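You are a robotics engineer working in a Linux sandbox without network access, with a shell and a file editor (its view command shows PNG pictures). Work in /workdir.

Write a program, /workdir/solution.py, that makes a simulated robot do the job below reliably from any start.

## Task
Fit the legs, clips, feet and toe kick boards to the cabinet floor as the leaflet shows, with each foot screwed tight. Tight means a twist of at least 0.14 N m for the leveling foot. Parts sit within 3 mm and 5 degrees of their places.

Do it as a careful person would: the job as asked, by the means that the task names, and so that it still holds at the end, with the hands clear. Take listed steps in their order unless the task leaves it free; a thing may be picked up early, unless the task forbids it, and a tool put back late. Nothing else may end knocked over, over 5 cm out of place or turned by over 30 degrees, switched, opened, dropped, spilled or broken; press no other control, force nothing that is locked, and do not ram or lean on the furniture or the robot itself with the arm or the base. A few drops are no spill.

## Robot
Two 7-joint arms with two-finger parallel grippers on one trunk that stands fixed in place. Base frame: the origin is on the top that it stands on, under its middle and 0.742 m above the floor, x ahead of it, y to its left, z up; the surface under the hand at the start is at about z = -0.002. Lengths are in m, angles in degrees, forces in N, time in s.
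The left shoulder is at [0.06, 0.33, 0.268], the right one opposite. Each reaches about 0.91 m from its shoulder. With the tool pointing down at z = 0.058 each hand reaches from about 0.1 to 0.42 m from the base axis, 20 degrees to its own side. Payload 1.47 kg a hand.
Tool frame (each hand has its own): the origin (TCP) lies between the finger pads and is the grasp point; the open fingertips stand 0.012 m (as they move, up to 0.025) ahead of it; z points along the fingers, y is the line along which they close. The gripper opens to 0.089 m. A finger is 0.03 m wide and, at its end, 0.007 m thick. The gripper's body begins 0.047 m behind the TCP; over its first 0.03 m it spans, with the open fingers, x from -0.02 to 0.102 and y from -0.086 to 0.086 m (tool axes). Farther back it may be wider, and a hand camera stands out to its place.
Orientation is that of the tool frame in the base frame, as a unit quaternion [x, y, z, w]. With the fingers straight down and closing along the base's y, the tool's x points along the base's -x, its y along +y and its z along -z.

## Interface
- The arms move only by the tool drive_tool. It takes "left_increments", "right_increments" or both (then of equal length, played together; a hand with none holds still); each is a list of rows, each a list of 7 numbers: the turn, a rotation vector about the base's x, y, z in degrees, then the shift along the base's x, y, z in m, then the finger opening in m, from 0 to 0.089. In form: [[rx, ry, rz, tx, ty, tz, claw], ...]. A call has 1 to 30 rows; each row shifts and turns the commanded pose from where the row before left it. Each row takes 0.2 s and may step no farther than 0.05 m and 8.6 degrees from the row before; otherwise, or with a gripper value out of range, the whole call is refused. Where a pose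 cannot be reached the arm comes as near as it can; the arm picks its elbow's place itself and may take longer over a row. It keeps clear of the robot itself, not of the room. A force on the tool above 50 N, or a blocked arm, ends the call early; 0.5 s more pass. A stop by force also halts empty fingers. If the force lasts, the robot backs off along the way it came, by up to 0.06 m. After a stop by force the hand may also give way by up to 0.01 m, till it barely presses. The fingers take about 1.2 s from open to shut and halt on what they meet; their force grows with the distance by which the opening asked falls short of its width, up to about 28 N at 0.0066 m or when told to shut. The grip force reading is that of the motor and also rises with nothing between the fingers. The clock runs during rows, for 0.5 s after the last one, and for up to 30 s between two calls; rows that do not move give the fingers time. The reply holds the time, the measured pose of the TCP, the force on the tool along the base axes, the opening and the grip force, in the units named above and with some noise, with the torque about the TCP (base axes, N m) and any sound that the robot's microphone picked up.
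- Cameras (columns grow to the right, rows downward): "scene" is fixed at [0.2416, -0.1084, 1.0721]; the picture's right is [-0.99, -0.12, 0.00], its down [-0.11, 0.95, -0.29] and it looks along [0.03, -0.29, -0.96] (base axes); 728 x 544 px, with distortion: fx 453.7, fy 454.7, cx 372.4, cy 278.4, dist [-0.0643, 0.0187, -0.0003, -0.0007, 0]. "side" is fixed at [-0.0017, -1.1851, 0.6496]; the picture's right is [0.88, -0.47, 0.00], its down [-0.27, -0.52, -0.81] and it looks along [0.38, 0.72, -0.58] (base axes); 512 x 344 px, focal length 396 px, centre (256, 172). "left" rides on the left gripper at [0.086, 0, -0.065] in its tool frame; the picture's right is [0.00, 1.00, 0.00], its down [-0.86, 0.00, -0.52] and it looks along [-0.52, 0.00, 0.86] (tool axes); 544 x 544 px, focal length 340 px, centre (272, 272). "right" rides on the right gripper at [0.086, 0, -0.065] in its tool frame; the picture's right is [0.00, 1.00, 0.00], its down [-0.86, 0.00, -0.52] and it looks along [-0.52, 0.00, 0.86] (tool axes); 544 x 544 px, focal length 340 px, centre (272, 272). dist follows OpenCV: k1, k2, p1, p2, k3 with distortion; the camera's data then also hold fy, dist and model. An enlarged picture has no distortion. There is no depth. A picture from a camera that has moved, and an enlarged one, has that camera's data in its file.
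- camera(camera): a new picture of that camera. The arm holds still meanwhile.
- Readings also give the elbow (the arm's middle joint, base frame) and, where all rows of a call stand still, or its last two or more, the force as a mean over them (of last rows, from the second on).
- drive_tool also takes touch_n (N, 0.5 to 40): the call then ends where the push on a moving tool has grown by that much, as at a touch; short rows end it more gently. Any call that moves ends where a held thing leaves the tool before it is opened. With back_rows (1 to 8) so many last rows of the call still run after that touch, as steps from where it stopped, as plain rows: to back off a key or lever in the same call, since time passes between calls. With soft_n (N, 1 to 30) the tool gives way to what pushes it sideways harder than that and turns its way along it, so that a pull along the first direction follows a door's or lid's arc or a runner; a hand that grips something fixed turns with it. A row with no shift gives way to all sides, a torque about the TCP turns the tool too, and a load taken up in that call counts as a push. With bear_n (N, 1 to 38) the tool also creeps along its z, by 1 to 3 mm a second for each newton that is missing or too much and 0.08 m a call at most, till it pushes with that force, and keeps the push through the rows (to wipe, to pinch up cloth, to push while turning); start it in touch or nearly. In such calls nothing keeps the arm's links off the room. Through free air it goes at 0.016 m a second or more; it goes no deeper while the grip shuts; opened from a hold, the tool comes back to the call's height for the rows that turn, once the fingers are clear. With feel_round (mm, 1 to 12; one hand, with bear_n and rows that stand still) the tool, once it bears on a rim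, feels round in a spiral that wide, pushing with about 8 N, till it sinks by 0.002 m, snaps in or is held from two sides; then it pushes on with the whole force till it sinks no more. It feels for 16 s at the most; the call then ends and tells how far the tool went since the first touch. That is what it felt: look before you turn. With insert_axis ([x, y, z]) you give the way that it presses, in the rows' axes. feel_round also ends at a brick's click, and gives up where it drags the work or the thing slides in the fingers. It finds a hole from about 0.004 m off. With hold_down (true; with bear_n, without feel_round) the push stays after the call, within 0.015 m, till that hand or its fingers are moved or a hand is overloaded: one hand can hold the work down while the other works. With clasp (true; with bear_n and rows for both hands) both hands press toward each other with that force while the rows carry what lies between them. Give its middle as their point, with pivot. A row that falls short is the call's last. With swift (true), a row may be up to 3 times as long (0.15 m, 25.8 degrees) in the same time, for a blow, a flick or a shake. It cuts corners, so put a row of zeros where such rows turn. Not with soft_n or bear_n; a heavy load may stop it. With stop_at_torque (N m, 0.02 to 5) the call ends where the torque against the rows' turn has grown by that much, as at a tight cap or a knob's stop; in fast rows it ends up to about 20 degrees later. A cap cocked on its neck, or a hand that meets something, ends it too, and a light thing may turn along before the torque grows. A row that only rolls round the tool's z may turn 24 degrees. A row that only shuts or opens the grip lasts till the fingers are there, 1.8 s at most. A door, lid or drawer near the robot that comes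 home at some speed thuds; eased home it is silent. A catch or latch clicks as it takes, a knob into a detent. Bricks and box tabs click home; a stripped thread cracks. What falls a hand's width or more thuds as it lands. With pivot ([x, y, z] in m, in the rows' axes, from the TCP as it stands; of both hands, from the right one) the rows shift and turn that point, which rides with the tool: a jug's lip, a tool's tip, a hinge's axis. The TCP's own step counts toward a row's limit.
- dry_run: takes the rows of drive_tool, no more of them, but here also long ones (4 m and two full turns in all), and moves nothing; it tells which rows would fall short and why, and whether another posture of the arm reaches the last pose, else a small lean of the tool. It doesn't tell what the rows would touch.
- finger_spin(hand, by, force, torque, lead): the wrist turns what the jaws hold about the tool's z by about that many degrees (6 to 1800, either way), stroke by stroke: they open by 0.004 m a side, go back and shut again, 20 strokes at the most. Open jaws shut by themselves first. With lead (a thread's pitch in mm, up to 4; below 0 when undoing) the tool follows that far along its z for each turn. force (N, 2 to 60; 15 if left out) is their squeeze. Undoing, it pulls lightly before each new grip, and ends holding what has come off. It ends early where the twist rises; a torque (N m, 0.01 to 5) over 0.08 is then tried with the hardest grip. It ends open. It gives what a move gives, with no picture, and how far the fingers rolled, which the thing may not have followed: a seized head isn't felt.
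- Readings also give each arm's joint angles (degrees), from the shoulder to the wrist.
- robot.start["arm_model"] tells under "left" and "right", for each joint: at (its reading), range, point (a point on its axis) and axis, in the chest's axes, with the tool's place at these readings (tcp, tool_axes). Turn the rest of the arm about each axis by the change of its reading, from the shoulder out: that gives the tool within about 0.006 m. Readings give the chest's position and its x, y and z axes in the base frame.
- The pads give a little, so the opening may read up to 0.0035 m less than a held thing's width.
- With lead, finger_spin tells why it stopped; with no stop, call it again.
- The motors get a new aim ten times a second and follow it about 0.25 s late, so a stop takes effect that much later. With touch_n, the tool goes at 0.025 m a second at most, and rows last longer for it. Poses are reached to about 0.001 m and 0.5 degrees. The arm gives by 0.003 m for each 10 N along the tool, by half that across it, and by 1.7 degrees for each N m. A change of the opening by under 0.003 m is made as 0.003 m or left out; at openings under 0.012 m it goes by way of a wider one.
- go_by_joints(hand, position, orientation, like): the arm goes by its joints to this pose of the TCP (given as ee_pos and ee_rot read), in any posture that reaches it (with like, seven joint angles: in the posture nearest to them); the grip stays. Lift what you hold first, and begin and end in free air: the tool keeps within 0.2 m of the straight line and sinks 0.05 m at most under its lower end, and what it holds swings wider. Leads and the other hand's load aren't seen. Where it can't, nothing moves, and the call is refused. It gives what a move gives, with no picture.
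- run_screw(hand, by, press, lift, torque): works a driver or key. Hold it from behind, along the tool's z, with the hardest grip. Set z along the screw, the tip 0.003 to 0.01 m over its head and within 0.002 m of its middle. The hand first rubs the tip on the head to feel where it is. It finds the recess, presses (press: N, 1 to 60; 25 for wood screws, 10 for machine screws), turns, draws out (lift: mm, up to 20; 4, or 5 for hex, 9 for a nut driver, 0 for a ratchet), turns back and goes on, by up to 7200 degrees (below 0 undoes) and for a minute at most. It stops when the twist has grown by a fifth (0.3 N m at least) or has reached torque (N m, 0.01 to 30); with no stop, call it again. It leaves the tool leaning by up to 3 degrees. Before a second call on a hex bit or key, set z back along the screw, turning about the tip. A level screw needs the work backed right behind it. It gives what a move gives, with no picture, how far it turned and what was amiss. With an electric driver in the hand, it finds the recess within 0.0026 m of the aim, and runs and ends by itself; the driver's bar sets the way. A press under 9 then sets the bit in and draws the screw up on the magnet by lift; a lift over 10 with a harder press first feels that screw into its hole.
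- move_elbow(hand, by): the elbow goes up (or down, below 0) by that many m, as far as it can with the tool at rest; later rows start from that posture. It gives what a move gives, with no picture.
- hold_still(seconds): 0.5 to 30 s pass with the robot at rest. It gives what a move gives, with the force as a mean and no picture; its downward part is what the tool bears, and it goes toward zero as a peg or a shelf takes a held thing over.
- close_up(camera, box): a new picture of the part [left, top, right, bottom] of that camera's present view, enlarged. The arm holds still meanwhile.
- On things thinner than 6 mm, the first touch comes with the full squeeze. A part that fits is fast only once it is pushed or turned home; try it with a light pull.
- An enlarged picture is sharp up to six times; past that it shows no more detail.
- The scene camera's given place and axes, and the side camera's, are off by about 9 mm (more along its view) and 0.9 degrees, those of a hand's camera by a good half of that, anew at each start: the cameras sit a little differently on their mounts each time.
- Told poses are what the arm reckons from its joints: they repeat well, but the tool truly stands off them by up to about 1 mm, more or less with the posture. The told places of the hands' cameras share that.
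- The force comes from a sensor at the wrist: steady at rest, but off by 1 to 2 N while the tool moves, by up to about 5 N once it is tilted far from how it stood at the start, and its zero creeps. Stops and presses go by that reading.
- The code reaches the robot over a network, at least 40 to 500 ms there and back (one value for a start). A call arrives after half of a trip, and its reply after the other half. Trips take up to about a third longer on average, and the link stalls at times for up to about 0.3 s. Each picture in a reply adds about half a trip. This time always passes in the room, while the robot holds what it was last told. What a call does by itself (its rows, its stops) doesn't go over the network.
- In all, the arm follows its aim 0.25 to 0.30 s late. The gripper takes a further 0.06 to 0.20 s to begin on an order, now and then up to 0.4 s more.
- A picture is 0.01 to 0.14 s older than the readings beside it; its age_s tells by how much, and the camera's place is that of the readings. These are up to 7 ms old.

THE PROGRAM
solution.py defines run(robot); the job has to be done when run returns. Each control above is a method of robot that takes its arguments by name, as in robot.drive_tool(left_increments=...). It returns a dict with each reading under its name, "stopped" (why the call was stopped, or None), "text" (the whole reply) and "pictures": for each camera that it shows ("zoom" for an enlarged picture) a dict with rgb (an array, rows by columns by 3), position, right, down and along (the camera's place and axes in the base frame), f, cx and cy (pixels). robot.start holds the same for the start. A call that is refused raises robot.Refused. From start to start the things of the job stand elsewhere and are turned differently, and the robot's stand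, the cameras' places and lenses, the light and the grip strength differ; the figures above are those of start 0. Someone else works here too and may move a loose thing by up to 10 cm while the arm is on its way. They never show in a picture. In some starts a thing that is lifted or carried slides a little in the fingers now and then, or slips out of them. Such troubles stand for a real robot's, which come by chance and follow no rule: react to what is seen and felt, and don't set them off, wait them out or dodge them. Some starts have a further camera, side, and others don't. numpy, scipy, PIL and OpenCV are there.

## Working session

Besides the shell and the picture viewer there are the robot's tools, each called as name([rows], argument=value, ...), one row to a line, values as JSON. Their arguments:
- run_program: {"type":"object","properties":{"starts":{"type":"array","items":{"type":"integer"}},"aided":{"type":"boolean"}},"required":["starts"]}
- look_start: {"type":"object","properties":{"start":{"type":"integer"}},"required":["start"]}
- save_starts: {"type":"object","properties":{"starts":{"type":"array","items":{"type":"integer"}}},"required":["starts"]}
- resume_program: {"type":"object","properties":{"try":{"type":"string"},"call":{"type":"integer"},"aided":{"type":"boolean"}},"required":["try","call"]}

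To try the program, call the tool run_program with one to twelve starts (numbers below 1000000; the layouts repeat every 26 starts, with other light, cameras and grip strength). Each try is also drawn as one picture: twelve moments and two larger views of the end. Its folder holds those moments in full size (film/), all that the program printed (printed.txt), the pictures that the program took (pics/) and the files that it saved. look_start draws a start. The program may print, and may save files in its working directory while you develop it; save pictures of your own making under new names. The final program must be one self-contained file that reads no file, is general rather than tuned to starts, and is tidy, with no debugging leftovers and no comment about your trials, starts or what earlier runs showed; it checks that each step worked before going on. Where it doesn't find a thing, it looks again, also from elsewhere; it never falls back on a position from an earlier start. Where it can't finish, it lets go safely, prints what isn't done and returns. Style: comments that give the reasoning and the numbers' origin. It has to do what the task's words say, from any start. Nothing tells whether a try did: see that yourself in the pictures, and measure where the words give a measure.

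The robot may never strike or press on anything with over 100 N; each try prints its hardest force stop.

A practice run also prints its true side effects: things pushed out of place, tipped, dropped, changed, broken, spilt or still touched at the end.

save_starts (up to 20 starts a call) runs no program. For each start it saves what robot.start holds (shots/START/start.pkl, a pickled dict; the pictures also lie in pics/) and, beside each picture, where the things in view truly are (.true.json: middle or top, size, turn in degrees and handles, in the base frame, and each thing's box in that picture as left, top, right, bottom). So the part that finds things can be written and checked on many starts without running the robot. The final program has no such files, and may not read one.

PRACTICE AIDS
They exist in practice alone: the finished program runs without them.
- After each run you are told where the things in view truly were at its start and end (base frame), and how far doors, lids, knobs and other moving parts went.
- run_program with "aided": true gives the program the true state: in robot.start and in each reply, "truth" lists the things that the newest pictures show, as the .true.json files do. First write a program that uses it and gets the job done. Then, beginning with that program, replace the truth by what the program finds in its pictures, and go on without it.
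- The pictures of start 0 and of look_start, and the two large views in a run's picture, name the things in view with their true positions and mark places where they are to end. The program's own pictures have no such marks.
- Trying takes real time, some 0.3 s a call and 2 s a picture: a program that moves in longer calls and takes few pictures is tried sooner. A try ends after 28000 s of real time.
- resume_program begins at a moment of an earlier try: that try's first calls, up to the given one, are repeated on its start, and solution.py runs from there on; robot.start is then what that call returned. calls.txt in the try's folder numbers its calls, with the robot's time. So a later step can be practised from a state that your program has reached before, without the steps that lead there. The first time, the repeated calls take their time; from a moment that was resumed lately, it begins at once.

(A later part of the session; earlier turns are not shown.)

```bash
cd /workdir && cat src/00_head* src/10_geometry* src/20_arm* src/30_parts*
```

```text
"""Fits legs, clips, feet and toe kick boards to the cabinet floor.

Lengths are in mm and angles in degrees; only the calls to the robot are in metres.
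A pose is a 4 x 4 matrix.
"""
import contextlib
import functools
import itertools
from collections import namedtuple
from operator import itemgetter

import cv2
import numpy as np
from numpy.linalg import det, inv, norm
from scipy.ndimage import distance_transform_edt
from scipy.sparse.csgraph import dijkstra
from scipy.spatial.transform import Rotation

first = itemgetter(0)


class Setback(Exception):
    """A step did not work; the message says what was seen or felt."""


class Refusal(Setback):
    """A move could not be made, and no harm was done."""
# ---------------------------------------------------------------- geometry

def shift(x=0.0, y=0.0, z=0.0):
    pose = np.eye(4)
    pose[:3, 3] = x, y, z
    return pose


def turn(axis, degrees):
    """A turn about 'x', 'y' or 'z'; an array of angles gives a stack of poses."""
    angle = np.radians(degrees)
    i, j = {'x': (1, 2), 'y': (2, 0), 'z': (0, 1)}[axis]
    pose = np.zeros(np.shape(angle) + (4, 4)) + np.eye(4)
    pose[..., i, i] = pose[..., j, j] = np.cos(angle)
    pose[..., j, i] = np.sin(angle)
    pose[..., i, j] = -np.sin(angle)
    return pose


def down(yaw, lean=0.0):
    """The tool pointing down with its camera toward `yaw`, then leant about its closing axis."""
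    return turn('z', yaw) @ turn('x', 180) @ turn('y', lean)


def apply(pose, points):
    return points @ np.swapaxes(pose[..., :3, :3], -1, -2) + pose[..., None, :3, 3]


def moved(pose, step):
    """The pose after a step: a shift, then a rotation vector about its origin, in base axes."""
    after = pose.copy()
    after[:3, 3] += step[:3]
    after[:3, :3] = Rotation.from_rotvec(step[3:], degrees=True).as_matrix() @ pose[:3, :3]
    return after


def step_to(start, end):
    """The step that `moved` needs to get from one pose to another."""
    rotation = Rotation.from_matrix(end[:3, :3] @ start[:3, :3].T)
    return np.concatenate([end[:3, 3] - start[:3, 3], rotation.as_rotvec(degrees=True)])


def apart(a, b):
    return norm(a[:3, 3] - b[:3, 3])


def heading(pose):
    return np.degrees(np.arctan2(pose[1, 0], pose[0, 0]))


def unit(vectors):
    return vectors / (norm(vectors, axis=-1, keepdims=True) + 1e-9)


class Block(namedtuple('Block', 'pose half round')):
    """A box with these half sizes or, if round, the cylinder along z that fills it."""

    def at(self, pose):
        return Block(pose @ self.pose, self.half, self.round)

    def local(self, points):
        return (points - self.pose[:3, 3]) @ self.pose[:3, :3]

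    def distance(self, points):
        """Signed distance of the points from the surface."""
        local = self.local(points)
        out = np.abs(local) - self.half
        if self.round:
            out[..., 1] = norm(local[..., :2], axis=-1) - self.half[0]
            out = out[..., 1:]
        return norm(np.maximum(out, 0), axis=-1) + np.minimum(out.max(-1), 0)

    def hides(self, points, eye, swell):
        """Which points the block, grown by `swell`, hides from the eye."""
        start = self.local(points)
        ray = self.local(eye) - start + 1e-9
        half = np.maximum(self.half + swell, 0.01)
        enter = (-np.sign(ray) * half - start) / ray
        leave = (np.sign(ray) * half - start) / ray
        if self.round:
            square = (ray[:, :2] ** 2).sum(1)
            nearest = -(start * ray)[:, :2].sum(1) / square
            inside = nearest ** 2 - ((start[:, :2] ** 2).sum(1) - half[0] ** 2) / square
            chord = np.sqrt(np.maximum(inside, 0))
            enter[:, 0], leave[:, 0] = nearest - chord, nearest + chord
        return np.maximum(enter.max(1), 0) < np.minimum(leave.min(1), 1)


def box(length, width, low, high, x=0.0, y=0.0):
    return Block(shift(x, y, (low + high) / 2), np.array([length, width, high - low]) / 2, False)


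def cylinder(diameter, low, high, x=0.0, y=0.0):
    return box(diameter, diameter, low, high, x, y)._replace(round=True)


FAR = 60.0  # A clearance above this makes no difference to any choice.


def clearance(centres, radii, blocks):
    """For each set of balls (sets x balls x 3), its least distance from the blocks, up to FAR."""
    least = np.full(centres.shape[:2], FAR)
    low = centres.min(0) - radii[:, None] - FAR
    high = centres.max(0) + radii[:, None] + FAR
    for block in blocks:
        middle, span = block.pose[:3, 3], np.abs(block.pose[:3, :3]) @ block.half
        near = ((low < middle + span) & (high > middle - span)).all(1)
        if near.any():
            gaps = block.distance(centres[:, near]) - radii[near]
            least[:, near] = np.minimum(least[:, near], gaps)
    return least.min(1)
# ---------------------------------------------------------------- the robot's build

# From each joint to the next, the last to the TCP; the joints turn about z and y by turns.
# These and the ranges (less a few degrees) are those of robot.start["arm_model"]. Joint 6 stays
# above zero, though: at -12 the wrist is singular, and the robot carries nothing through there.
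LINKS = np.array([[0, 0, 0], [0, 0, 0], [0, 0, 293], [52.5, 0, 0], [-77.5, 0, 342.5],
                  [0, 0, 0], [-76, 0, 247]])
LOWEST = np.array([-172, -112, -172, 0, -172, 2, -172])
HIGHEST = np.array([172, 114, 172, 181, 172, 174, 172])
WIDEST = 89.0


def rod(start, end, radius):
    """Balls (x, y, z, radius) that fill a rod with round ends."""
    count = int(norm(np.subtract(end, start)) / radius + 1.99)
    return np.c_[np.linspace(start, end, count), np.full(count, radius)]


# The shell round each joint's frame, sized from pictures of the arms.
SHELLS = [np.vstack(rods) for rods in (
    [rod((0, 0, -230), (0, 0, 0), 51)],
    [rod((0, 35, 0), (0, 70, 0), 48), rod((0, 70, 37), (0, 70, 110), 48),
     rod((0, 35, 140), (0, 0, 160), 48)],
    [rod((0, 0, -95), (0, 0, -55), 46), rod((26, 0, -27), (52, 0, 0), 46)],
    [rod((0, -70, 0), (-77, -68, 60), 45), rod((-77, -33, 75), (-77, 0, 90), 44),
     rod((-77, 0, 125), (-77, 0, 190), 44)],
    [rod((0, -35, -140), (0, -70, -110), 32), rod((0, -72, -85), (0, -75, -30), 32),
     rod((0, -60, 0), (0, 20, 0), 43)],
    [rod((-38, 0, 0), (-76, 0, -10), 41), rod((-76, 0, 20), (-76, 0, 110), 41)])]


def fingertip(opening):
    """How far the fingertips stand ahead of the TCP: they swing on 54.7 mm links."""
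    return np.sqrt(54.7 ** 2 - (opening / 2 - 9.5) ** 2) - 30


def hand_balls(opening):
    """The gripper as balls in the tool frame, sized from the task's text and from pictures."""
    half, tip = opening / 2, fingertip(opening)
    swing = np.arcsin((half - 9.5) / 54.7) + np.radians(22)
    knuckle = np.array([0, np.sin(swing), np.cos(swing)])
    finger = [rod((-11.5, half + 3.5, tip - 3.5), (11.5, half + 3.5, tip - 3.5), 4)]
    finger += [rod((-9, half + 6.5, tip - back), (9, half + 6.5, tip - back), 7)
               for back in (14, 24, 34)]
    finger += [rod((-6, half + 11, tip - 48), (6, half + 11, tip - 48), 9),
               rod((0, half + 21, tip - 58), (0, 35, -94) + 50 * knuckle, 10),
               rod((0, 35, -94) + 38 * knuckle, (0, 35, -94) + 26 * knuckle, 10)]
    body = [rod((x, -38, -62), (x, 38, -62), 16) for x in (-9, 9)]
    body += [rod((0, -24, -85), (0, 24, -85), 30), rod((0, -20, -120), (0, 20, -120), 32),
             rod((-36, 0, -92), (-36, 0, -106), 22), rod((0, -44, -162), (0, 44, -162), 14),
             rod((39, 0, -121), (78, 0, -93), 9), rod((26, 0, -66), (62, 0, -74), 19),
             [[95, 0, -81, 24]]]
    return np.vstack([np.vstack(finger), np.vstack(finger) * [1, -1, 1, 1], *body])


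def ball_gap(a, a_radii, b, b_radii):
    """The least gap between two sets of balls, for each of several postures."""
    squares = ((a ** 2).sum(2)[:, :, None] + (b ** 2).sum(2)[:, None]
               - 2 * a @ b.transpose(0, 2, 1))
    return (np.sqrt(np.abs(squares)) - a_radii[:, None] - b_radii).min((1, 2))


class Arm:
    """One arm: its kinematics, and what it was last told."""

    def __init__(self, name, side):
        self.name, self.side = name, side
        self.shoulder = np.array([60, 330 * side, 268.0])
        # Both arms are built alike, but the left one reads its roll joints the other way round.
        self.signs = np.array([-side, 1, -side, 1, -side, 1, -side])
        self.parked = np.array([95.0 * side, -20, 0, 115, 0, 85, 0])  # High up, out to its side.
        self.opening = WIDEST
        self.held = self.grip = None  # What it holds, and how.
        self.refused = []  # Postures to which the robot found no way.

    def read(self, reply):
        def reading(key):
            return np.array(reply[f'{self.name}_{key}'], float)
        self.tool = shift(*1000 * reading('ee_pos'))
        self.tool[:3, :3] = Rotation.from_quat(reading('ee_rot')).as_matrix()
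        self.joints = reading('joint angles') * self.signs
        self.force, self.torque = reading('force'), reading('torque')
        self.width = 1000 * float(reading('gripper_width'))

    def frames(self, postures):
        """Postures x 7 poses, one for each joint; the last is the tool's."""
        postures = np.atleast_2d(postures) + [0, 0, 0, 0, 0, 0, 180]
        chain = [shift(*self.shoulder)]
        for j, link in enumerate(LINKS):
            chain.append(chain[-1] @ shift(*link) @ turn('zy'[j % 2], postures[:, j]))
        return np.stack(chain[1:], 1)

    def shells(self, frames, joints=range(6)):
        """Centres and radii of the balls round these joints."""
        centres = [apply(frames[:, j], SHELLS[j][:, :3]) for j in joints]
        return np.concatenate(centres, 1), np.concatenate([SHELLS[j][:, 3] for j in joints])

    def load(self):
        """The hand and what it holds, as balls in the tool frame."""
        balls = hand_balls(self.width)
        if self.held:
            return np.vstack([balls, self.held.kind.balls(inv(self.grip.tool))])
        return balls

    def balls(self):
        """The whole arm where it stands, as balls."""
        centres, radii = self.shells(self.frames(self.joints))
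        hand = hand_balls(self.width)
        return np.vstack([np.c_[centres[0], radii],
                          np.c_[apply(self.tool, hand[:, :3]), hand[:, 3]]])

    def postures(self, tool):
        """All postures that reach a pose. With the last joint set, the rest is closed form."""
        q7 = np.arange(-168, 169, 4.0)
        wrist = tool @ turn('z', -q7 - 180) @ shift(*-LINKS[6])
        reach = wrist[:, :3, 3] - self.shoulder
        upper, lower = LINKS[2] + LINKS[3], LINKS[4]
        with np.errstate(invalid='ignore'):
            bend = np.arccos(((reach ** 2).sum(1) - upper @ upper - lower @ lower)
                             / (2 * norm(upper) * norm(lower)))
            q4 = np.degrees(bend + np.arccos(unit(upper) @ unit(lower)))
            # The line from shoulder to wrist is known in the forearm's frame and in the wrist's;
            # joints 5 and 6 have to turn the one into the other.
            a = turn('y', -q4)[:, :3, :3] @ upper + lower
            b = np.einsum('nji,nj->ni', wrist[:, :3, :3], reach)
            spread = np.arccos(a[:, 2] / np.hypot(b[:, 0], b[:, 2]))
        found = []
        for flip, over in itertools.product((1, -1), repeat=2):
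            q6 = np.degrees(flip * spread - np.arctan2(b[:, 0], b[:, 2]))
            c = np.einsum('nij,nj->ni', turn('y', q6)[:, :3, :3], b)
            q5 = np.degrees(np.arctan2(a[:, 1], a[:, 0]) - np.arctan2(c[:, 1], c[:, 0]))
            rest = wrist @ turn('y', -q6) @ turn('z', -q5) @ turn('y', -q4)
            three = np.degrees([np.arctan2(over * rest[:, 1, 2], over * rest[:, 0, 2]),
                                over * np.arccos(np.clip(rest[:, 2, 2], -1, 1)),
                                np.arctan2(over * rest[:, 2, 1], -over * rest[:, 2, 0])])
            found.append(np.stack([*three, q4, q5, q6, q7], 1))
        found = (np.vstack(found) + 180) % 360 - 180
        return found[((found > LOWEST + 1) & (found < HIGHEST - 1)).all(1)]

    def follow(self, posture, end):
        """The postures on a straight tool move, which drive_tool makes with the least joint
        motion; None where the arm would lose its way (stretched out, or a joint at its stop)."""
        frames = self.frames(posture)[0]
        start = frames[6]
        step = step_to(start, end)
        count = int(max(norm(step[:3]) / 15, norm(step[3:]) / 10)) + 1
        path = [posture]
        for share in [*np.arange(1, count + 1) / count, 1]:
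            axes = np.array([frames[j, :3, 2 - j % 2] for j in range(7)])
            levers = (frames[6, :3, 3] - frames[:, :3, 3]) / 1000
            jacobian = np.c_[np.cross(axes, levers), axes].T
            miss = step_to(frames[6], moved(start, share * step))
            change = np.linalg.pinv(jacobian) @ np.r_[np.degrees(miss[:3] / 1000), miss[3:]]
            path.append(path[-1] + change)
            if np.abs(change).max() > 20 or (np.clip(path[-1], LOWEST, HIGHEST) != path[-1]).any():
                return None
            frames = self.frames(path[-1])[0]
# ---------------------------------------------------------------- the things of the job

def edges_of(block, rounding=0.0, hollow=False):
    """Points on a block's edges: each with the normals of the two faces that meet there, the
    radius by which the edge is rounded, and whether it shows other than as an outline.
    Of a hollow, only the rim round its mouth is given."""
    x, y, z = np.eye(3)
    core = block.half - rounding
    rows = []
    if block.round:
        around = turn('z', np.linspace(0, 360, int(10 + block.half[0]), False))[:, :3, 0]
        for out, up in itertools.product(around, (z,) if hollow else (z, -z)):
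            rows.append([*(out + up) * core, *(-out if hollow else out), *up, rounding, 1])
        if not hollow:
            for a, b, height in itertools.product((x, -x), (y, -y), (-0.6, -0.2, 0.2, 0.6)):
                rows.append([*z * core * height, *a, *b, block.half[0], 0])
    else:
        for a, b in itertools.combinations((x, -x, y, -y, -z, z), 2):
            along = np.cross(a, b) * core
            if along.any() and (b is z or not hollow):
                count = int(1.7 * norm(along) ** 0.5)
                for share in (2 * np.arange(count) + 1) / count - 1:
                    rows.append([*(a + b) * core + 0.93 * share * along,
                                 *(-a if hollow else a), *b, rounding, 1])
    rows = np.array(rows)
    rotation = block.pose[:3, :3].T
    return np.c_[apply(block.pose, rows[:, :3]), rows[:, 3:6] @ rotation,
                 rows[:, 6:9] @ rotation, rows[:, 9:]]


def square_ring(outer, inner, low, high):
    wall = box((outer - inner) / 2, outer, low, high, (outer + inner) / 4)
    return [wall.at(turn('z', angle)) for angle in (0, 90, 180, 270)]


def tilted(angles, spins):
    """Tilts by these angles to all sides, of a thing that is alike after 1 / spins of a turn."""
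    return [turn('y', angle) @ turn('z', side)
            for angle in angles for side in range(0, 360 // spins, 45)]


class Kind:
    """The shape and looks of one kind of thing.

    marks: points on it, by colour.  rests: the ways it can lie, as turns from upright.
    tilts: the same for when it leans; the search finds it from 20 degrees off one of these.
    spins: how many turns about its z leave it alike.  twins: moves that leave it nearly alike.
    flips: the half turns among those that only a detail tells apart.
    """

    def __init__(self, name, count, colour, blocks, edges, holes=(), marks=None, rests=(),
                 tilts=(), spins=1, twins=(), flips=()):
        self.name, self.count, self.colour, self.blocks = name, count, colour, blocks
        self.spins, self.twins, self.flips = spins, [*twins, *flips], flips
        edges = np.vstack(edges)
        # Where one block carries on another's face there is no edge to be seen.
        beside = edges[:, :3] + (edges[:, 9:10] + 0.6) * edges[:, 3:6] - 0.3 * edges[:, 6:9]
        self.edges = np.vstack([edges[self.distance(beside) > 0],
                                *[edges_of(hole, hollow=True) for hole in holes]])
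        self.skin = np.vstack([edges_of(block)[:, :3] for block in blocks])
        low, high = self.skin.min(0), self.skin.max(0)
        self.middle, self.size = (low + high) / 2, (high - low).max()
        self.rests = [self.resting(rest) for rest in (np.eye(4), *rests)]
        self.layings = [self.resting(rest) for rest in (np.eye(4), *rests) if not rest[2, 3]]
        self.leanings = self.layings + [self.resting(tilt) for tilt in tilts]
        self.grain = max(3.0, self.size / 55)  # The step of the coarse search.
        points = np.random.default_rng(0).uniform(low - 2, high + 2, (9000, 3))
        for hole in holes:
            points = points[(hole.distance(points) > 2) | (not hole.round)]
        points = points[np.abs(self.distance(points) - 1) < 1][:400]
        self.marks = {key: self.on_surface(np.array(at, float))
                      for key, at in {colour: points, **(marks or {})}.items()}

    def distance(self, points):
        return np.min([block.distance(points) for block in self.blocks], 0)

    def on_surface(self, points):
        """The points brought to the surface along the slope of the distance, and its normals."""
        depth = self.distance(points)[:, None]
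        normals = unit(self.distance(points[:, None] + 0.01 * np.eye(3)) - depth)
        return points - depth * normals, normals

    def resting(self, rotation):
        """Its pose when turned like this on a table, with its middle over the origin."""
        x, y, _ = rotation[:3, :3] @ self.middle
        return shift(-x, -y, -(self.skin @ rotation[2, :3]).min()) @ rotation

    def outline(self, pose, eye):
        """The edge points that show from the eye, and the way out across each edge."""
        eye = apply(inv(pose), eye)[0]
        centres, a, b, radii, creases = np.split(self.edges, [3, 6, 9, 10], 1)
        sight = unit(eye - centres)
        faces = sum((normal * sight).sum(1, keepdims=True) > 0 for normal in (a, b))
        across = unit(np.cross(np.cross(a, b), sight))
        across *= np.sign((across * (a + b)).sum(1, keepdims=True) + 1e-9)
        out = np.where(faces == 1, across, unit(a + b))
        points = centres + radii * out
        hidden = self.hides(np.vstack([points + out, centres + (radii + 0.7) * (a + b) * creases]),
                            eye).reshape(2, -1).all(0)
        shows = ((faces == 1) | (faces * creases == 2))[:, 0] & ~hidden
        return apply(pose, points[shows]), across[shows] @ pose[:3, :3].T

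    def tops(self, colour, pose, eye):
        """The marks that show from the eye; of its main colour only those that face up, since side
        faces mirror the green mat."""
        points, normals = self.marks[colour]
        eye = apply(inv(pose), eye)[0]
        toward = pose[2, :3] if colour == self.colour else unit(eye - points)
        points = (points + 0.5 * normals)[(normals * toward).sum(1) > 0.4]
        return apply(pose, points[~self.hides(points, eye)])

    def hides(self, points, eye):
        return np.any([block.hides(points, eye, 0.2) for block in self.blocks], 0)

    def balls(self, pose):
        return np.c_[apply(pose, self.skin[::2]), np.zeros(len(self.skin[::2]))]


# All sizes were measured in close-ups of the parts. Each kind's frame is under its middle when
# it stands upright; the clip's is under the middle of its square.
SOCKETS = [shift(x, y, 21) for x in (-90, 90) for y in (-52.3, 52.3)]
EYE = 33.0  # From the middle of a clip's square to its eye, along x.
PIN = 16.0  # From a board's mid-plane to its pins, along y.


def make_floor():
    panel, plate, socket = box(260, 230, 0, 18), box(68, 50, -3, 0), box(42, 42, 0, 18)
    screws = [cylinder(7, 0, 1, x).at(place) for place in SOCKETS for x in (-28, 28)]
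    blocks = [panel, *[block.at(place) for place in SOCKETS for block in (plate, socket)]]
    marks = {'wood': list(itertools.product((-120, -30, 30, 120), (-105, 0, 105), [18])),
             'black': [place[:3, 3] + [x, y, 0] for place in SOCKETS
                       for x in (-28, 28) for y in (-15, 15)]}
    return Kind('cabinet floor', 1, 'wood', blocks, [edges_of(block) for block in blocks], screws,
                marks, spins=2)


def make_leg():
    bar = box(30, 30, 0, 85)
    return Kind('leg', 4, 'grey', [bar], [edges_of(bar, 1.5)],
                holes=[cylinder(19.5, 84, 85), cylinder(16.5, 60, 84.6)],
                rests=[turn('y', 90)], tilts=tilted((25, 50, 72), 4), spins=4,
                flips=[shift(z=85) @ turn('y', 180)])


def make_clip():
    neck, eye = box(8, 10, 0, 14, 23), cylinder(15.6, 0, 14, EYE)
    edges = [edges_of(block) for block in (box(40.2, 40.2, 0, 14), neck, eye)]
    flip = shift(z=14) @ turn('x', 180)
    holes = [hole.at(side) for side in (np.eye(4), flip)
             for hole in (box(31.2, 31.2, 0, 14), cylinder(8.2, 0, 13.6, EYE))]
    return Kind('clip', 4, 'white', [*square_ring(40.2, 31.2, 0, 14), neck, eye], edges, holes,
                rests=[turn('y', -90), turn('x', 90), turn('x', -90)], tilts=tilted((30, 62), 1))


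def make_foot():
    head, stem, tip = cylinder(43.8, 22.5, 35), cylinder(14.6, 3, 22.5), cylinder(9, 0, 3)
    # It can also lie on rim and tip, stand on its rim like a wheel, or lie on its head.
    return Kind('foot', 4, 'black', [head, stem, tip], [edges_of(head, 1), edges_of(stem, 1)],
                rests=[shift(z=5), turn('y', 51), turn('y', 90), turn('y', 180)],
                tilts=tilted((25, 120, 150), 24), spins=24)


def make_board():
    plank = box(260, 12, 0, 90)
    brackets = [box(10, 14.5, 38, 42, x, 13.25) for x in (-90, 90)]
    pins = [cylinder(6, 21, 38, x, PIN) for x in (-90, 90)]
    marks = {'steel': [(x, 14, 42) for x in (-90, 90)] + [(x, PIN + 3, 33) for x in (-90, 90)],
             'gold': [(x, -6, 78) for x in range(-100, 101, 50)]}
    flips = [shift(z=45) @ turn(axis, 180) @ shift(z=-45) for axis in 'zyx']
    # It can also stand in its stand, lie on its striped face, or lie on its pins and top edge.
    return Kind('board', 2, 'black', [plank, *brackets, *pins],
                [edges_of(block) for block in (plank, *brackets)], marks=marks,
                rests=[shift(z=5), turn('x', 90), turn('x', -106.8)],
                tilts=turn('x', [25, -25, 50, -50, 70, -70, -90, 110, -125]),
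                twins=[shift(12), shift(-12)], flips=flips)


def make_holder():
    bar = box(44, 260, 0, 26)
    holes = [cylinder(18, 5, 26, 0, y) for y in (-108, -36, 36, 108)]
    return Kind('foot holder', 1, 'wood', [bar], [edges_of(bar)], holes, spins=2,
                twins=[shift(y=72), shift(y=-72)])


def make_stand():
    rails = [box(150, 15, 0, 17, 0, y) for y in (-14.5, 14.5)]
    return Kind('board stand', 2, 'wood', rails, [edges_of(rail) for rail in rails], spins=2)


def make_leaflet():
    base = box(420, 193, 0, 3)
    sheet = box(420, 3, 0, 302).at(shift(y=-95, z=1) @ turn('x', -29))
    ribs = [box(4, 96 - y, 0, 1.6 * (y + 96), x, (96 + y) / 2)
            for x in (-140, 140) for y in (-50, 0, 30)]
    return Kind('leaflet', 4, 'white', [base, sheet, *ribs], [edges_of(base), edges_of(sheet)],
                twins=[turn('z', a) @ shift(x) for a in (180, 0) for x in (0, 35, -35)])


FLOOR, LEG, CLIP, FOOT, BOARD = make_floor(), make_leg(), make_clip(), make_foot(), make_board()
HOLDER, STAND, LEAFLET = make_holder(), make_stand(), make_leaflet()

# Where the leaflet puts each part, in the cabinet floor's frame and in the leaflet's order: the
# clips lie on the sockets with their eyes to the long edges, and the boards' pins drop into these.
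SEATS = {LEG: SOCKETS,
         CLIP: [place @ shift(z=18) @ turn('z', 90 * np.sign(place[1, 3])) for place in SOCKETS],
         FOOT: [place @ shift(z=65) for place in SOCKETS],
         BOARD: [turn('z', side) @ shift(0, -52.3 - EYE - PIN, 18) for side in (0, 180)]}
# How far above its seat each part meets the mouth of socket, leg or eye.
ENTRY = {LEG: 18, CLIP: 67, FOOT: 20, BOARD: 14}


class Thing:
    def __init__(self, kind, pose):
        self.kind, self.pose = kind, pose
        self.seat = None  # Once it is set in: its place in the cabinet floor's frame.
        self.home = False  # Whether it was felt to be right down, or tight.
        self.missed = False  # Whether a look from above has failed to show it.
        self.sure = 0.0  # The evidence that it is the way round that it is taken to be.
        self.tries = []  # The arms and grips that were used on it, so that others get a turn.

    def blocks(self):
        return [block.at(self.pose) for block in self.kind.blocks]

    def middle(self):
        return apply(self.pose, self.kind.middle)[0]
```

```bash
cd /workdir && cat src/45_scene*
```

```text
# ---------------------------------------------------------------- what is where

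# What stands on the table at the robot's own place, sized from pictures: the camera pole with
# its foot and bracket, and each arm's flange and cable plug.
FIXTURES = [cylinder(104, -20, 48, -5), box(185, 56, -20, 104, -30),
            cylinder(46, 0, 1000).at(shift(-8, 0, 100) @ turn('y', -11.7))]
FIXTURES += [block for y in (-330, 330)
             for block in (cylinder(128, -20, 25, 60, y), box(70, 70, -20, 110, -5, y))]

IN_REACH = (-160, -1200), (560, 1200)  # As far as the arms get with the tool down.
SPREAD = 640  # The work mat reaches this far to either side of the cabinet floor.
CONVINCING = 0.3  # Real things match by 0.4 to 0.8, chance likenesses by less than this.
ON_TABLE = 1, 1, 0, 0, 0, 1  # In which of the six ways a thing on the table can be off.


class Scene:
    """The things on the table, as last seen."""

    def __init__(self):
        self.things = []
        self.table = 0.0
        self.floor = self.mat = None
        self.hints = {}  # For each kind, where the last search saw something faintly like it.
        self.unseen = [box(600, 2400, 0, 275, 740)]  # Room for leaflets, till they are found.

    def all(self, kind):
        return [thing for thing in self.things if thing.kind is kind]

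    def loose(self, kind):
        return [thing for thing in self.all(kind) if thing.seat is None]

    def free_seats(self, kind):
        return [seat for seat in SEATS[kind]
                if not any(thing.seat is seat for thing in self.things)]

    def blocks(self, *without):
        return FIXTURES + self.unseen + [block for thing in self.things if thing not in without
                                         for block in thing.blocks()]

    def obstacles(self, *without):
        return self.blocks(*without) + [box(3000, 3000, -99, self.table - 1)]

    def skyline(self, *without, top=np.inf):
        """What long moves avoid: also the height of a board all over, since things get moved."""
        return self.blocks(*without) + [box(3000, 3000, -99, min(self.table + 100, top))]

    def gap(self, thing, pose):
        """How far a thing at this pose would be from all others."""
        skin = apply(pose, thing.kind.skin)
        return clearance(skin[None], np.zeros(len(skin)), self.blocks(thing))[0]

    @contextlib.contextmanager
    def supposing(self, things):
        """Lets these stand for all the things there are, to think ahead."""
        real, self.things = self.things, things
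        yield
        self.things = real

    def area(self):
        """Two corners of the part of the table that goes with the cabinet floor."""
        return np.clip(square(self.floor.middle(), SPREAD), *IN_REACH)

    def height(self, thing):
        """How far a part that is set in stands above its seat."""
        return thing.pose[2, 3] - self.floor.pose[2, 3] - thing.seat[2, 3]

    def forget(self, thing):
        """Drops a thing, and with a fitted one those that were on top of it."""
        self.things = [other for other in self.things if other is not thing and (
            thing.seat is None or other.seat is None or other.seat[2, 3] < thing.seat[2, 3]
            or not np.allclose(other.seat[:2, 3], thing.seat[:2, 3]))]

    def move(self, thing, pose):
        for fitted in self.things if thing is self.floor else ():
            if fitted.seat is not None:
                fitted.pose = pose @ inv(thing.pose) @ fitted.pose
        thing.pose = pose

    def tell_way_round(self, thing, views):
        """Flips the pose of a leg or board, if on balance the views have shown it that way round.
        Old evidence is capped, so that one plain view from close by outweighs it."""
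        def evidence(pose):
            weigh = hole_evidence if thing.kind is LEG else trim_evidence
            return weigh(pose, views, self.blocks(thing))

        if thing.kind.flips:
            other = max((thing.pose @ flip for flip in thing.kind.flips), key=evidence)
            thing.sure = min(thing.sure, 2) + evidence(thing.pose) - evidence(other)
            if thing.sure < 0:
                thing.pose, thing.sure, thing.seat, thing.home = other, -thing.sure, None, False

    def confirm(self, thing, views):
        """Whether the views show a thing about where it was; if so, its pose is updated."""
        kind, blocks = thing.kind, self.blocks(thing)
        if thing.seat is None:
            score, pose = settle(kind, thing.pose, views, blocks)
        else:
            score, pose = settle_over(kind, self.floor.pose @ thing.seat, views, blocks)
        if score > CONVINCING:
            self.move(thing, pose)
            self.tell_way_round(thing, views)
            thing.home = thing.home and self.height(thing) < 4.5  # Heights are seen to 2 mm.
        # Fitted parts hide and shade each other, and one that was felt home needs less proof.
        return score > CONVINCING / (1 + thing.home)

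    def sightings(self, thing, views):
        """How many of the views are near enough to a thing, and would show most of its top."""
        tops = thing.kind.tops(thing.kind.colour, thing.pose, thing.pose[:3, 3] + ABOVE)
        return sum(view.sees(tops, self.blocks(thing)).mean() > 0.6
                   for view in views if apart(view.pose(), thing.pose) < 600)

    def refresh(self, views, area):
        """Drops what the views ought to show and don't, and searches for all that is missing."""
        floor = self.floor
        if not self.confirm(floor, views) and self.sightings(floor, views) > 1:
            near = square(floor.middle(), 150)
            for pose in next(guesses(FLOOR, views, [], self.table, near, FLOOR.rests))[:1]:
                score, pose = settle(FLOOR, pose, views, FIXTURES)
                if score > CONVINCING:
                    self.move(floor, pose @ turn('z', 180 * (pose[:, 0] @ floor.pose[:, 0] < 0)))
        for thing in list(self.things):
            # A fitted clip is mostly hidden, but it can go nowhere without its leg.
            stays = thing.kind in (FLOOR, LEAFLET) or (thing.kind is CLIP and thing.home)
            if not stays and self.sightings(thing, views) > 1 and not self.confirm(thing, views):
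                self.forget(thing)
        for kind in SEATS:
            for seat in self.free_seats(kind):
                thing = Thing(kind, floor.pose @ seat)
                thing.seat = seat
                if self.lacks(kind) and self.confirm(thing, views):
                    self.things.append(thing)
        for kind in BOARD, STAND, HOLDER, LEG, CLIP, FOOT:
            self.search(kind, views, area, fallen=kind in SEATS)

    def lacks(self, kind):
        return kind.count - len(self.all(kind))

    def taken(self, kind, pose):
        """Whether a known thing is already where this one would be."""
        tops = kind.tops(kind.colour, pose, pose[:3, 3] + ABOVE)
        alike = [block for thing in self.all(kind) for block in thing.blocks()]
        return (np.mean(clearance(tops[:, None], np.zeros(1), self.blocks()) < 2) > 0.3
                or np.mean(clearance(apply(pose, kind.skin)[:, None], np.zeros(1), alike) < 1) > 0.05)

    def lying(self, kind, views, area):
        """The likeliest poses, each after its match, for a thing that lies on the table."""
        blocks = self.blocks()
        for poses in guesses(kind, views, self.things, self.table, area, kind.rests):
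            poses = [pose for pose in poses if not self.taken(kind, pose)][:15]
            poses[1:] = sorted(poses[1:], key=lambda pose: -match(kind, pose, views, blocks, True))
            for pose in poses[:self.lacks(kind) + 2]:
                best = settle(kind, pose, views, blocks)
                for twin in kind.twins if best[0] > CONVINCING / 2 else ():
                    if apply(best[1] @ twin, kind.skin)[:, 2].min() > self.table - 5:
                        best = max(best, settle(kind, best[1] @ twin, views, blocks), key=first)
                yield best

    def leaning(self, kind, views, area):
        """The same for a part that leans on something or lies on top of it: on stand, cabinet
        floor or holder (17 to 26 mm high), or on a socket."""
        rests = [shift(z=level) @ rest for level in (0, 21, 39) for rest in kind.leanings]
        blocks = self.blocks()
        poses = [pose for each in guesses(kind, views, self.things, self.table, area, rests)
                 for pose in each[:3] if not self.taken(kind, pose)]
        poses.sort(key=lambda pose: -match(kind, pose, views, blocks, rough=True))
        return [lean(kind, pose, views, blocks) for pose in poses[:8]]

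    def search(self, kind, views, area, fallen=False):
        """Adds the things of a kind that the views show and that aren't known yet."""
        lacking = None
        while self.lacks(kind) not in (0, lacking):  # Clear finds may crowd out faint ones.
            lacking, found = self.lacks(kind), list(self.lying(kind, views, area))
            found += self.leaning(kind, views, area) if fallen else []
            self.hints[kind] = []
            for score, pose in sorted(found, key=first, reverse=True):
                if score < CONVINCING / 2 or not self.lacks(kind) or self.taken(kind, pose):
                    continue
                thing = Thing(kind, pose)
                if score > CONVINCING:
                    self.things.append(thing)
                    self.tell_way_round(thing, views)
                elif all(norm(hint - thing.middle()) > 150 for hint in self.hints[kind]):
                    self.hints[kind].append(thing.middle())


def hole_evidence(pose, views, blocks):
    """How much the views speak for a hole in a leg's upper end (above 0), or against it."""
    grid = np.mgrid[-4:5:4, -11:12:2, 85:86].reshape(3, -1).T
    evidence = 0
    for view in views:
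        sight = apply(inv(pose), view.pose()[:3, 3])[0] - [0, 0, 85]
        pixels = 16 * view.f * sight[2] / (sight @ sight)  # The narrow way across the 16 mm hole.
        # Three lines across the end face, square to the line of sight.
        points = apply(pose @ turn('z', 90 * (abs(sight[1]) > abs(sight[0]))), grid)
        if pixels > 4 and view.sees(points, blocks).all():
            tone = sample(view.tone, view.project(points.reshape(3, -1, 3))[0])[..., 2].mean(0)
            tone -= np.linspace(tone[:2].mean(), tone[-2:].mean(), len(tone))
            # The log brightness wavers by about 0.04 across a plain end, and by 0.3 across a hole.
            evidence += min(10 * np.ptp(tone) - 1.4, 1) * min(pixels / 8, 4)
    return evidence


def trim_evidence(pose, views, blocks):
    """The same for a board's gold stripe and steel brackets being where this pose has them. Places
    without them have their colours by about 0.1, those with them by 0.7."""
    return sum((likeness - 0.3) * min(200 / apart(view.pose(), pose), 1)
               for view in views for colour in ('gold', 'steel')
               for likeness in view.marks(BOARD, colour, pose, blocks))


def settle(kind, pose, views, blocks):
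    """From a rough pose on the table to the best one near it; returns its match first."""
    reaches = kind.grain * np.array([2, 1.5, 1, 0.5, 0.3])
    pose = fit(kind, pose, views, blocks, 3 * np.array(ON_TABLE) + 0.003, reaches)
    score = match(kind, pose, views, blocks)
    if kind in SEATS and score > CONVINCING / 2 and len(views) > 2:
        return max((score, pose), lean(kind, pose, views, blocks), key=first)
    return score, pose


def lean(kind, pose, views, blocks):
    """The same for a part that may lean on something. With three more ways to fit it always
    matches a bit better, so its match is marked down."""
    pose = fit(kind, pose, views, blocks, [6] * 6, kind.grain * np.array([2, 2, 1.5, 1, 0.5, 0.3]))
    return match(kind, pose, views, blocks) / 1.15, pose


def settle_over(kind, seated, views, blocks):
    """The same for a part in its seat, or anywhere on the straight way into it."""
    pose = max((seated @ shift(z=height) for height in range(0, ENTRY[kind], 4)),
               key=lambda pose: match(kind, pose, views, blocks, rough=True))
    pose = fit(kind, pose, views, blocks, (0.3, 0.3, 1, 0.003, 0.003, 1), (5, 3, 2, 1, 1))
    return match(kind, pose, views, blocks), pose


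def square(point, half):
    return point[:2] - half, point[:2] + half
```

```bash
cd /workdir && cat src/70_grips*
```

```text
# ---------------------------------------------------------------- choosing grips

GAPE = 16.0  # The fingers come down this much wider than the thing.
HOVER = shift(z=8)  # From this high over the table, a thing is set down by feel.
BACK_OFF = shift(z=-110)  # Along the tool, to get a leaning hand away from a standing board.


class Grip(namedtuple('Grip', 'tool width fits')):
    """The tool's pose in a thing's frame and the width between the pads. A grip that `fits` is
    good for fitting the thing, the others only for setting it down where it is easier to take."""

    def opening(self):
        return min(self.width + GAPE, WIDEST) if self.width else 0

    def balls(self):
        return np.vstack([hand_balls(self.width), hand_balls(self.opening())])

    def clear_of(self, kind):
        """Whether only the pads touch the thing."""
        balls = hand_balls(self.width)
        return (kind.distance(apply(self.tool, balls[:, :3])) > balls[:, 3] - 1).all()

    def passes(self, kind, pose):
        """Whether the open fingers come down past a thing. If they close level, they always do;
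        a round thing always has a side for that."""
        slant = abs(pose[2] @ self.tool[:, 1])
        if slant < 0.14 or kind is FOOT:
            return slant < 0.14
        balls = hand_balls(self.opening())
        way = apply(pose @ self.tool, balls[:, :3]) + np.arange(0, 40, 5)[:, None, None] * [0, 0, 1]
        return clearance(way, balls[:, 3], Thing(kind, pose).blocks()).min() > 1


def grip_at(point, yaw, lean, beyond, width, fits, aside=0):
    """A grip with the fingertips `beyond` a point of the thing and `aside` from it."""
    return Grip(shift(*point) @ down(yaw, lean) @ shift(aside, 0, beyond - fingertip(width)),
                width, fits)


def both(*sizes):
    return [sign * size for size in sizes for sign in ((1, -1) if size else (1,))]


def clip_grips():
    """A leaning finger stays back so far that its corner, 15 mm off its middle, is 2.4 mm above
    the table. Only pads beside the middle of the square can push a clip down without cocking it."""
    spans = (0, 0, 40.2), (10.4, 90, 60.9), (EYE, 0, 15.6)  # Across, lengthwise, and by the eye.
    for (x, yaw, width), aside, lean, side in itertools.product(
            spans, both(0, 10, 18), both(0, 15, 25, 35, 45), (0, 180)):
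        beyond = (4.6 - 15 * abs(np.sin(np.radians(lean)))) / np.cos(np.radians(lean))
        # The pad's low corner has to lie well on the side face, or on the tip of the eye.
        off = abs(aside - 0.3 * lean)
        point = apply(shift(x, 0, 7) @ turn('z', yaw + side), np.array([aside, 0, 0]))[0]
        grip = grip_at(point, yaw + side, lean, beyond, width, not x and off < 5)
        if off < (12 if x else 19) and grip.clear_of(CLIP):
            yield grip


def endwise_grips(height, half, sides):
    """Grips on the two ends of a thing that lies on one of these sides, `half` from its axis."""
    return [Grip(shift(z=height / 2) @ turn('z', side) @ turn('x', 90)
                 @ grip_at((0, 0, half - 15), yaw, lean, 0, height, False).tool, height, False)
            for side in sides for yaw in (0, 180) for lean in both(0, 20, 40)]


def bracket_grips(slopes):
    """A board that lies flat is too wide for the fingers, but its 10 mm brackets are not. The tool
    slopes by so many degrees from the board's face, and stays 2 mm off it."""
    for slope, x, side in itertools.product(slopes, (-90, 90), (1, -1)):
        grip = grip_at((x, 8, 39), 90 * side, -slope * side, 0, 10, False,
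                       15 * side * np.sign(90 - slope))
        if grip.clear_of(BOARD):
            yield grip


def rising(pose):
    """The poses of a board that is turned up about its lower edge, from lying with its pins up."""
    return pose @ shift(y=-6) @ turn('x', np.arange(-10, -91, -10)) @ shift(y=6)


# The handiest come first. Leaning grips get at things close to an arm's foot and at things that
# lie on their side.
GRIPS = {
    LEG: [grip_at((0, 0, 74), 0, lean, 24, 30, True) for lean in both(0, 20, 35, 50)]
    + [grip_at((0, 0, 58), 0, lean, beyond, 30, True) for beyond in (1.5, -4) for lean in both(45)]
    + [grip_at((0, 0, 42.5 + z), 0, lean, -2, 30, False)
       for z in both(0, 20, 38) for lean in both(90, 70, 110, 50, 130)]
    + endwise_grips(85, 15, [0])
    + [grip_at((-5 * side, 0, 75), 0, lean * side, 0, 30, False, -15 * side)  # By a corner.
       for lean in (45, 20) for side in (1, -1)],
    CLIP: list(clip_grips()) + endwise_grips(14, 20, [0, 90, 180]),
    FOOT: [grip_at((0, 0, 29), 0, lean, 4.5, 43.8, abs(lean) < 40, aside)
           for aside in both(0, 7) for lean in both(0, 15, 30, 51, 70, 90, 105)]
    + [grip_at((0, 0, 29), 0, 0, 1, 43.8, True)]
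    + [grip_at((0, 0, 8), 0, lean, 2, 14.6, False) for lean in both(135, 122, 148, 165) + [180]]
    + endwise_grips(35, 12, [0]),
    BOARD: [grip_at((x, 0, 85), yaw, lean, 24, 12, True)
            for x in both(0, 25, 50, 75, 100) for lean in (0, 15, -15, 30) for yaw in (0, 180)]
    + list(bracket_grips((90, 65, 115, 135))),
    FLOOR: [grip_at(place[:3, 3] + [0, 0, 9], yaw, 0, 5, 42, False)
            for place in SOCKETS[:2] for yaw in (0, 90, 180, 270)]}
RAISING_GRIPS = list(bracket_grips((45, 55)))

# How the tool gets to a thing: the thing's pose (one of those that look alike), the posture high
# above it, that at the grip, and how far apart the two are.
Approach = namedtuple('Approach', 'pose high low rise')
Plan = namedtuple('Plan', 'thing arm grip goal')


class Planner:
    def __init__(self, scene, mover):
        self.scene, self.mover = scene, mover

    def approaches(self, arm, thing, pose, grip):
        """The ways straight down to a thing at this pose, those with most room for the hand first."""
        poses = pose @ turn('z', np.arange(0, 360, 360 / thing.kind.spins))
        tools, balls = poses @ grip.tool, grip.balls()
        # The fingers close within 25 degrees of level, and point within 60 of straight down.
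        poses = poses[(np.abs(tools[:, 2, 1]) < 0.42) & (tools[:, 2, 2] < -0.5)]
        poses = np.array([pose for pose in poses if grip.passes(thing.kind, pose)])
        if not len(poses):
            return
        centres = apply(poses @ grip.tool, balls[:, :3])
        room = clearance(centres, balls[:, 3], self.scene.blocks(thing))
        roomiest = np.argsort(-np.minimum(room, 20) - clearance(centres, balls[:, 3], COLUMNS) / 4)
        obstacles = self.scene.obstacles(thing)
        for pose in poses[roomiest[room[roomiest] >= HAND_ROOM]]:
            for rise in 140, 90:  # The first lifts a thing over all others.
                tool = pose @ grip.tool
                found = self.mover.reach(arm, [shift(z=rise) @ tool, tool], balls, obstacles)
                if found:
                    yield Approach(pose, found[0][0], found[0][-1], rise)
                    break

    def stroke(self, arm, foot, posture):
        """How many degrees the tool can turn a foot clockwise from this posture."""
        tool = arm.frames(posture)[0, 6]
        tools = [moved(tool, [0, 0, 0, 0, 0, -angle]) for angle in range(10, 330, 10)]
        return 10 * self.mover.gets_through(arm, posture, tools, GRIPS[FOOT][0].balls(),
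                                            self.scene.obstacles(foot))

    def approach(self, arm, thing, pose, grip):
        """The best way down; to a foot on its thread, the one that leaves the longest stroke."""
        ways = self.approaches(arm, thing, pose, grip)
        if thing.kind is FOOT and thing.seat is not None:
            return max(ways, key=lambda way: self.stroke(arm, thing, way.low), default=None)
        return next(ways, None)

    def over(self, seat):
        """Just above a seat, so that the parts that form it are no obstacle to the fingertips."""
        return shift(z=3) @ self.scene.floor.pose @ seat

    def takes(self, thing, pose, grips):
        """The arms and grips with which a thing can be taken."""
        arms = sorted(self.mover.arms, key=lambda arm: max(
            norm(arm.shoulder - each[:3, 3]) for each in (pose, self.scene.floor.pose)))
        pairs = sorted(((arm, grip) for grip in grips for arm in arms),
                       key=lambda pair: thing.tries.count((pair[0], id(pair[1]))) // 2)
        return ((arm, grip) for arm, grip in pairs if self.approach(arm, thing, pose, grip))

    def can_take(self, thing, pose):
        return any(self.takes(thing, pose, GRIPS[thing.kind]))

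    def regrip(self, thing):
        """A plan for gripping a part in its seat. A foot is screwed by rolling the tool, so it has
        to be held along its axis, if possible by an arm that has room for a quarter turn."""
        if thing.kind is FOOT:
            takes = sorted(self.takes(thing, thing.pose, GRIPS[FOOT][:1]), key=lambda take: -min(
                self.stroke(take[0], thing, self.approach(take[0], thing, thing.pose, take[1]).low),
                90))
        else:
            takes = self.takes(thing, thing.pose, [grip for grip in GRIPS[thing.kind] if grip.fits])
        return next((Plan(thing, arm, grip, thing.seat) for arm, grip in takes), None)

    def direct(self, thing, pose=None):
        """A plan that brings a thing from its pose, or this one, straight to a free seat."""
        pose = thing.pose if pose is None else pose
        for arm, grip in self.takes(thing, pose, [each for each in GRIPS[thing.kind] if each.fits]):
            # Each arm leaves the other one the seats that are nearest to it.
            other = self.mover.other(arm).shoulder
            for seat in sorted(self.scene.free_seats(thing.kind),
                               key=lambda seat: -norm(self.over(seat)[:3, 3] - other)):
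                if self.approach(arm, thing, self.over(seat), grip):
                    return Plan(thing, arm, grip, seat)
        return None

    def raising(self, thing, pose=None):
        """A plan that stands a board up on the mat. Held by a bracket it would swing down in the
        air, so its lower edge stays on the table."""
        pose = thing.pose if pose is None else pose
        if thing.kind is not BOARD or pose[2, 1] < 0.998 or pose[2, 3] > self.scene.table + 9:
            return None
        arc = rising(pose)
        for arm, grip in self.takes(thing, pose, RAISING_GRIPS):
            tools = [*arc @ grip.tool, arc[-1] @ grip.tool @ BACK_OFF]
            count = self.mover.gets_through(arm, self.approach(arm, thing, pose, grip).low, tools,
                                            grip.balls(), self.scene.obstacles(thing))
            if count == len(tools) and self.can_take(thing, arc[-1]):
                return Plan(thing, arm, grip, arc[-1])
        return None

    def places(self, thing, rests):
        """Poses on bare mat to set a thing down in, the roomiest and nearest first."""
        scene = self.scene
        points, beyond = scene.mat[scene.mat[:, 3] > 50, :3], scene.mat[scene.mat[:, 3] <= 10, :3]
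        room = np.min([block.distance(points) for block in scene.blocks(thing)]
                      + [norm(points[:, :2] - arm.shoulder[:2], axis=1) - 130
                         for arm in self.mover.arms], 0)
        away = sum(norm(points - each.middle(), axis=1) for each in (thing, scene.floor))
        spots = []
        for i in np.argsort(away / 10 - np.minimum(room, thing.kind.size / 2 + 70)):
            if len(spots) < 12 and room[i] > 50 and all(norm(points[i] - at) > 70 for at in spots):
                spots.append(points[i])
        goals = (shift(*spot) @ turn('z', yaw) @ rest
                 for rest, spot, yaw in itertools.product(rests, spots, range(0, 360, 45)))
        return (goal for goal in goals if scene.gap(thing, goal) > 25
                and thing.kind.blocks[0].at(goal).distance(beyond).min() > 10)

    def resting_place(self, arm):
        """Where to put a held thing down: on bare mat, in any way that it can lie or else just as
        it hangs now."""
        thing, hanging = arm.held, shift(*-arm.held.pose[:3, 3]) @ arm.held.pose
        for goal in self.places(thing, [*thing.kind.layings, thing.kind.resting(hanging)]):
            if self.approach(arm, thing, HOVER @ goal, arm.grip):
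                return goal
        raise Setback(f'there is no place to put a {thing.kind.name} down')

    def detour(self, thing, suits=lambda goal: True):
        """A plan that sets a thing down where it can be fitted from; failing that, more upright;
        failing that, in a roomy place that allows other grips."""
        takes = list(itertools.islice(self.takes(thing, thing.pose, GRIPS[thing.kind]), 6))
        fallback = None
        for goal in filter(suits, self.places(thing, thing.kind.layings)) if takes else ():
            for arm, grip in takes:
                if self.approach(arm, thing, goal, grip):
                    if self.direct(thing, goal) or self.raising(thing, goal):
                        return Plan(thing, arm, grip, goal)
                    gain = goal[2, 2] - thing.pose[2, 2]  # The most upright ways come first.
                    if gain > 0.3 or (gain > -0.3 and apart(goal, thing.pose) > 100):
                        fallback = fallback or Plan(thing, arm, grip, goal)
                    break
        return fallback

    def clearing(self, thing):
        """A plan that moves another loose part away, if that keeps the hand from this one."""
        def far_off(other, pose):
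            return min(block.at(pose).distance(thing.middle()) for block in other.kind.blocks) > 150

        for other in (other for kind in SEATS for other in self.scene.loose(kind)):
            if other is not thing and not far_off(other, other.pose):
                with self.scene.supposing([each for each in self.scene.things if each is not other]):
                    helps = self.can_take(thing, thing.pose) or self.towing(thing)
                plan = helps and self.detour(other, functools.partial(far_off, other))
                if plan:
                    return plan
        return None

    def towing(self, thing):
        """A plan that drags a lying part under the shut fingertips to where they can get round it."""
        skin = apply(thing.pose, thing.kind.skin)
        top = shift(*skin[skin[:, 2] > skin[:, 2].max() - 3].mean(0)[:2], skin[:, 2].max() + 3)
        grips = [Grip(inv(thing.pose) @ top @ down(yaw, lean)
                      @ shift(15 * np.sign(lean), 0, -fingertip(0)), 0, False)
                 for lean in both(0, 20, 40) for yaw in range(0, 360, 30)]
        takes = list(itertools.islice(self.takes(thing, thing.pose, grips), 12))
        ways = list(turn('z', np.arange(0, 360, 15))[:, :3, 0]) if takes else []
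        for far in range(15, 180, 15):
            # It may brush other things by a few mm: they only steer it.
            ways = [way for way in ways
                    if self.scene.gap(thing, shift(*far * way[:2], 3) @ thing.pose) > -3]
            for way in ways:
                goal = shift(*far * way) @ thing.pose
                if self.can_take(thing, goal) and self.can_take(thing, shift(*-10 * way) @ goal):
                    for arm, grip in takes:
                        if all(self.approach(arm, thing, shift(*-back * way) @ goal, grip)
                               for back in range(0, far, 20)):
                            return Plan(thing, arm, grip, goal)
        return None

    def hemmed_in(self, thing):
        """Whether a part could no longer be taken once the legs stand in their sockets."""
        fitted = [Thing(kind, self.over(seat)) for kind in (LEG, CLIP, FOOT) for seat in SEATS[kind]]
        with self.scene.supposing(self.scene.things + fitted):
            return not self.can_take(thing, thing.pose)

    def roomier_floor(self):
        """A plan that slides the cabinet floor away from an arm's foot, or None if it has room.
        The hand can turn freely only from 165 mm off an arm's axis; 40 mm is still in place."""
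        floor = self.scene.floor
        seats = np.array([seat[:3, 3] for seat in SEATS[LEG] + SEATS[BOARD]])

        def cramp(pose):
            nearest = min(norm(apply(pose, seats)[:, :2] - arm.shoulder[:2], axis=1).min()
                          for arm in self.mover.arms)
            return max(165 - nearest, 0) + apart(pose, floor.pose) / 10

        goals = [shift(*way * far) @ floor.pose for far in range(10, 41, 5)
                 for way in turn('z', np.arange(0, 360, 15))[:, :3, 0]]
        for goal in sorted(goals, key=cramp):
            if cramp(goal) > cramp(floor.pose) - 3:
                return None
            if self.scene.gap(floor, goal) > min(self.scene.gap(floor, floor.pose), 5):
                for arm, grip in self.takes(floor, floor.pose, GRIPS[FLOOR]):
                    if self.approach(arm, floor, goal, grip):
                        return Plan(floor, arm, grip, goal)
        return None
```

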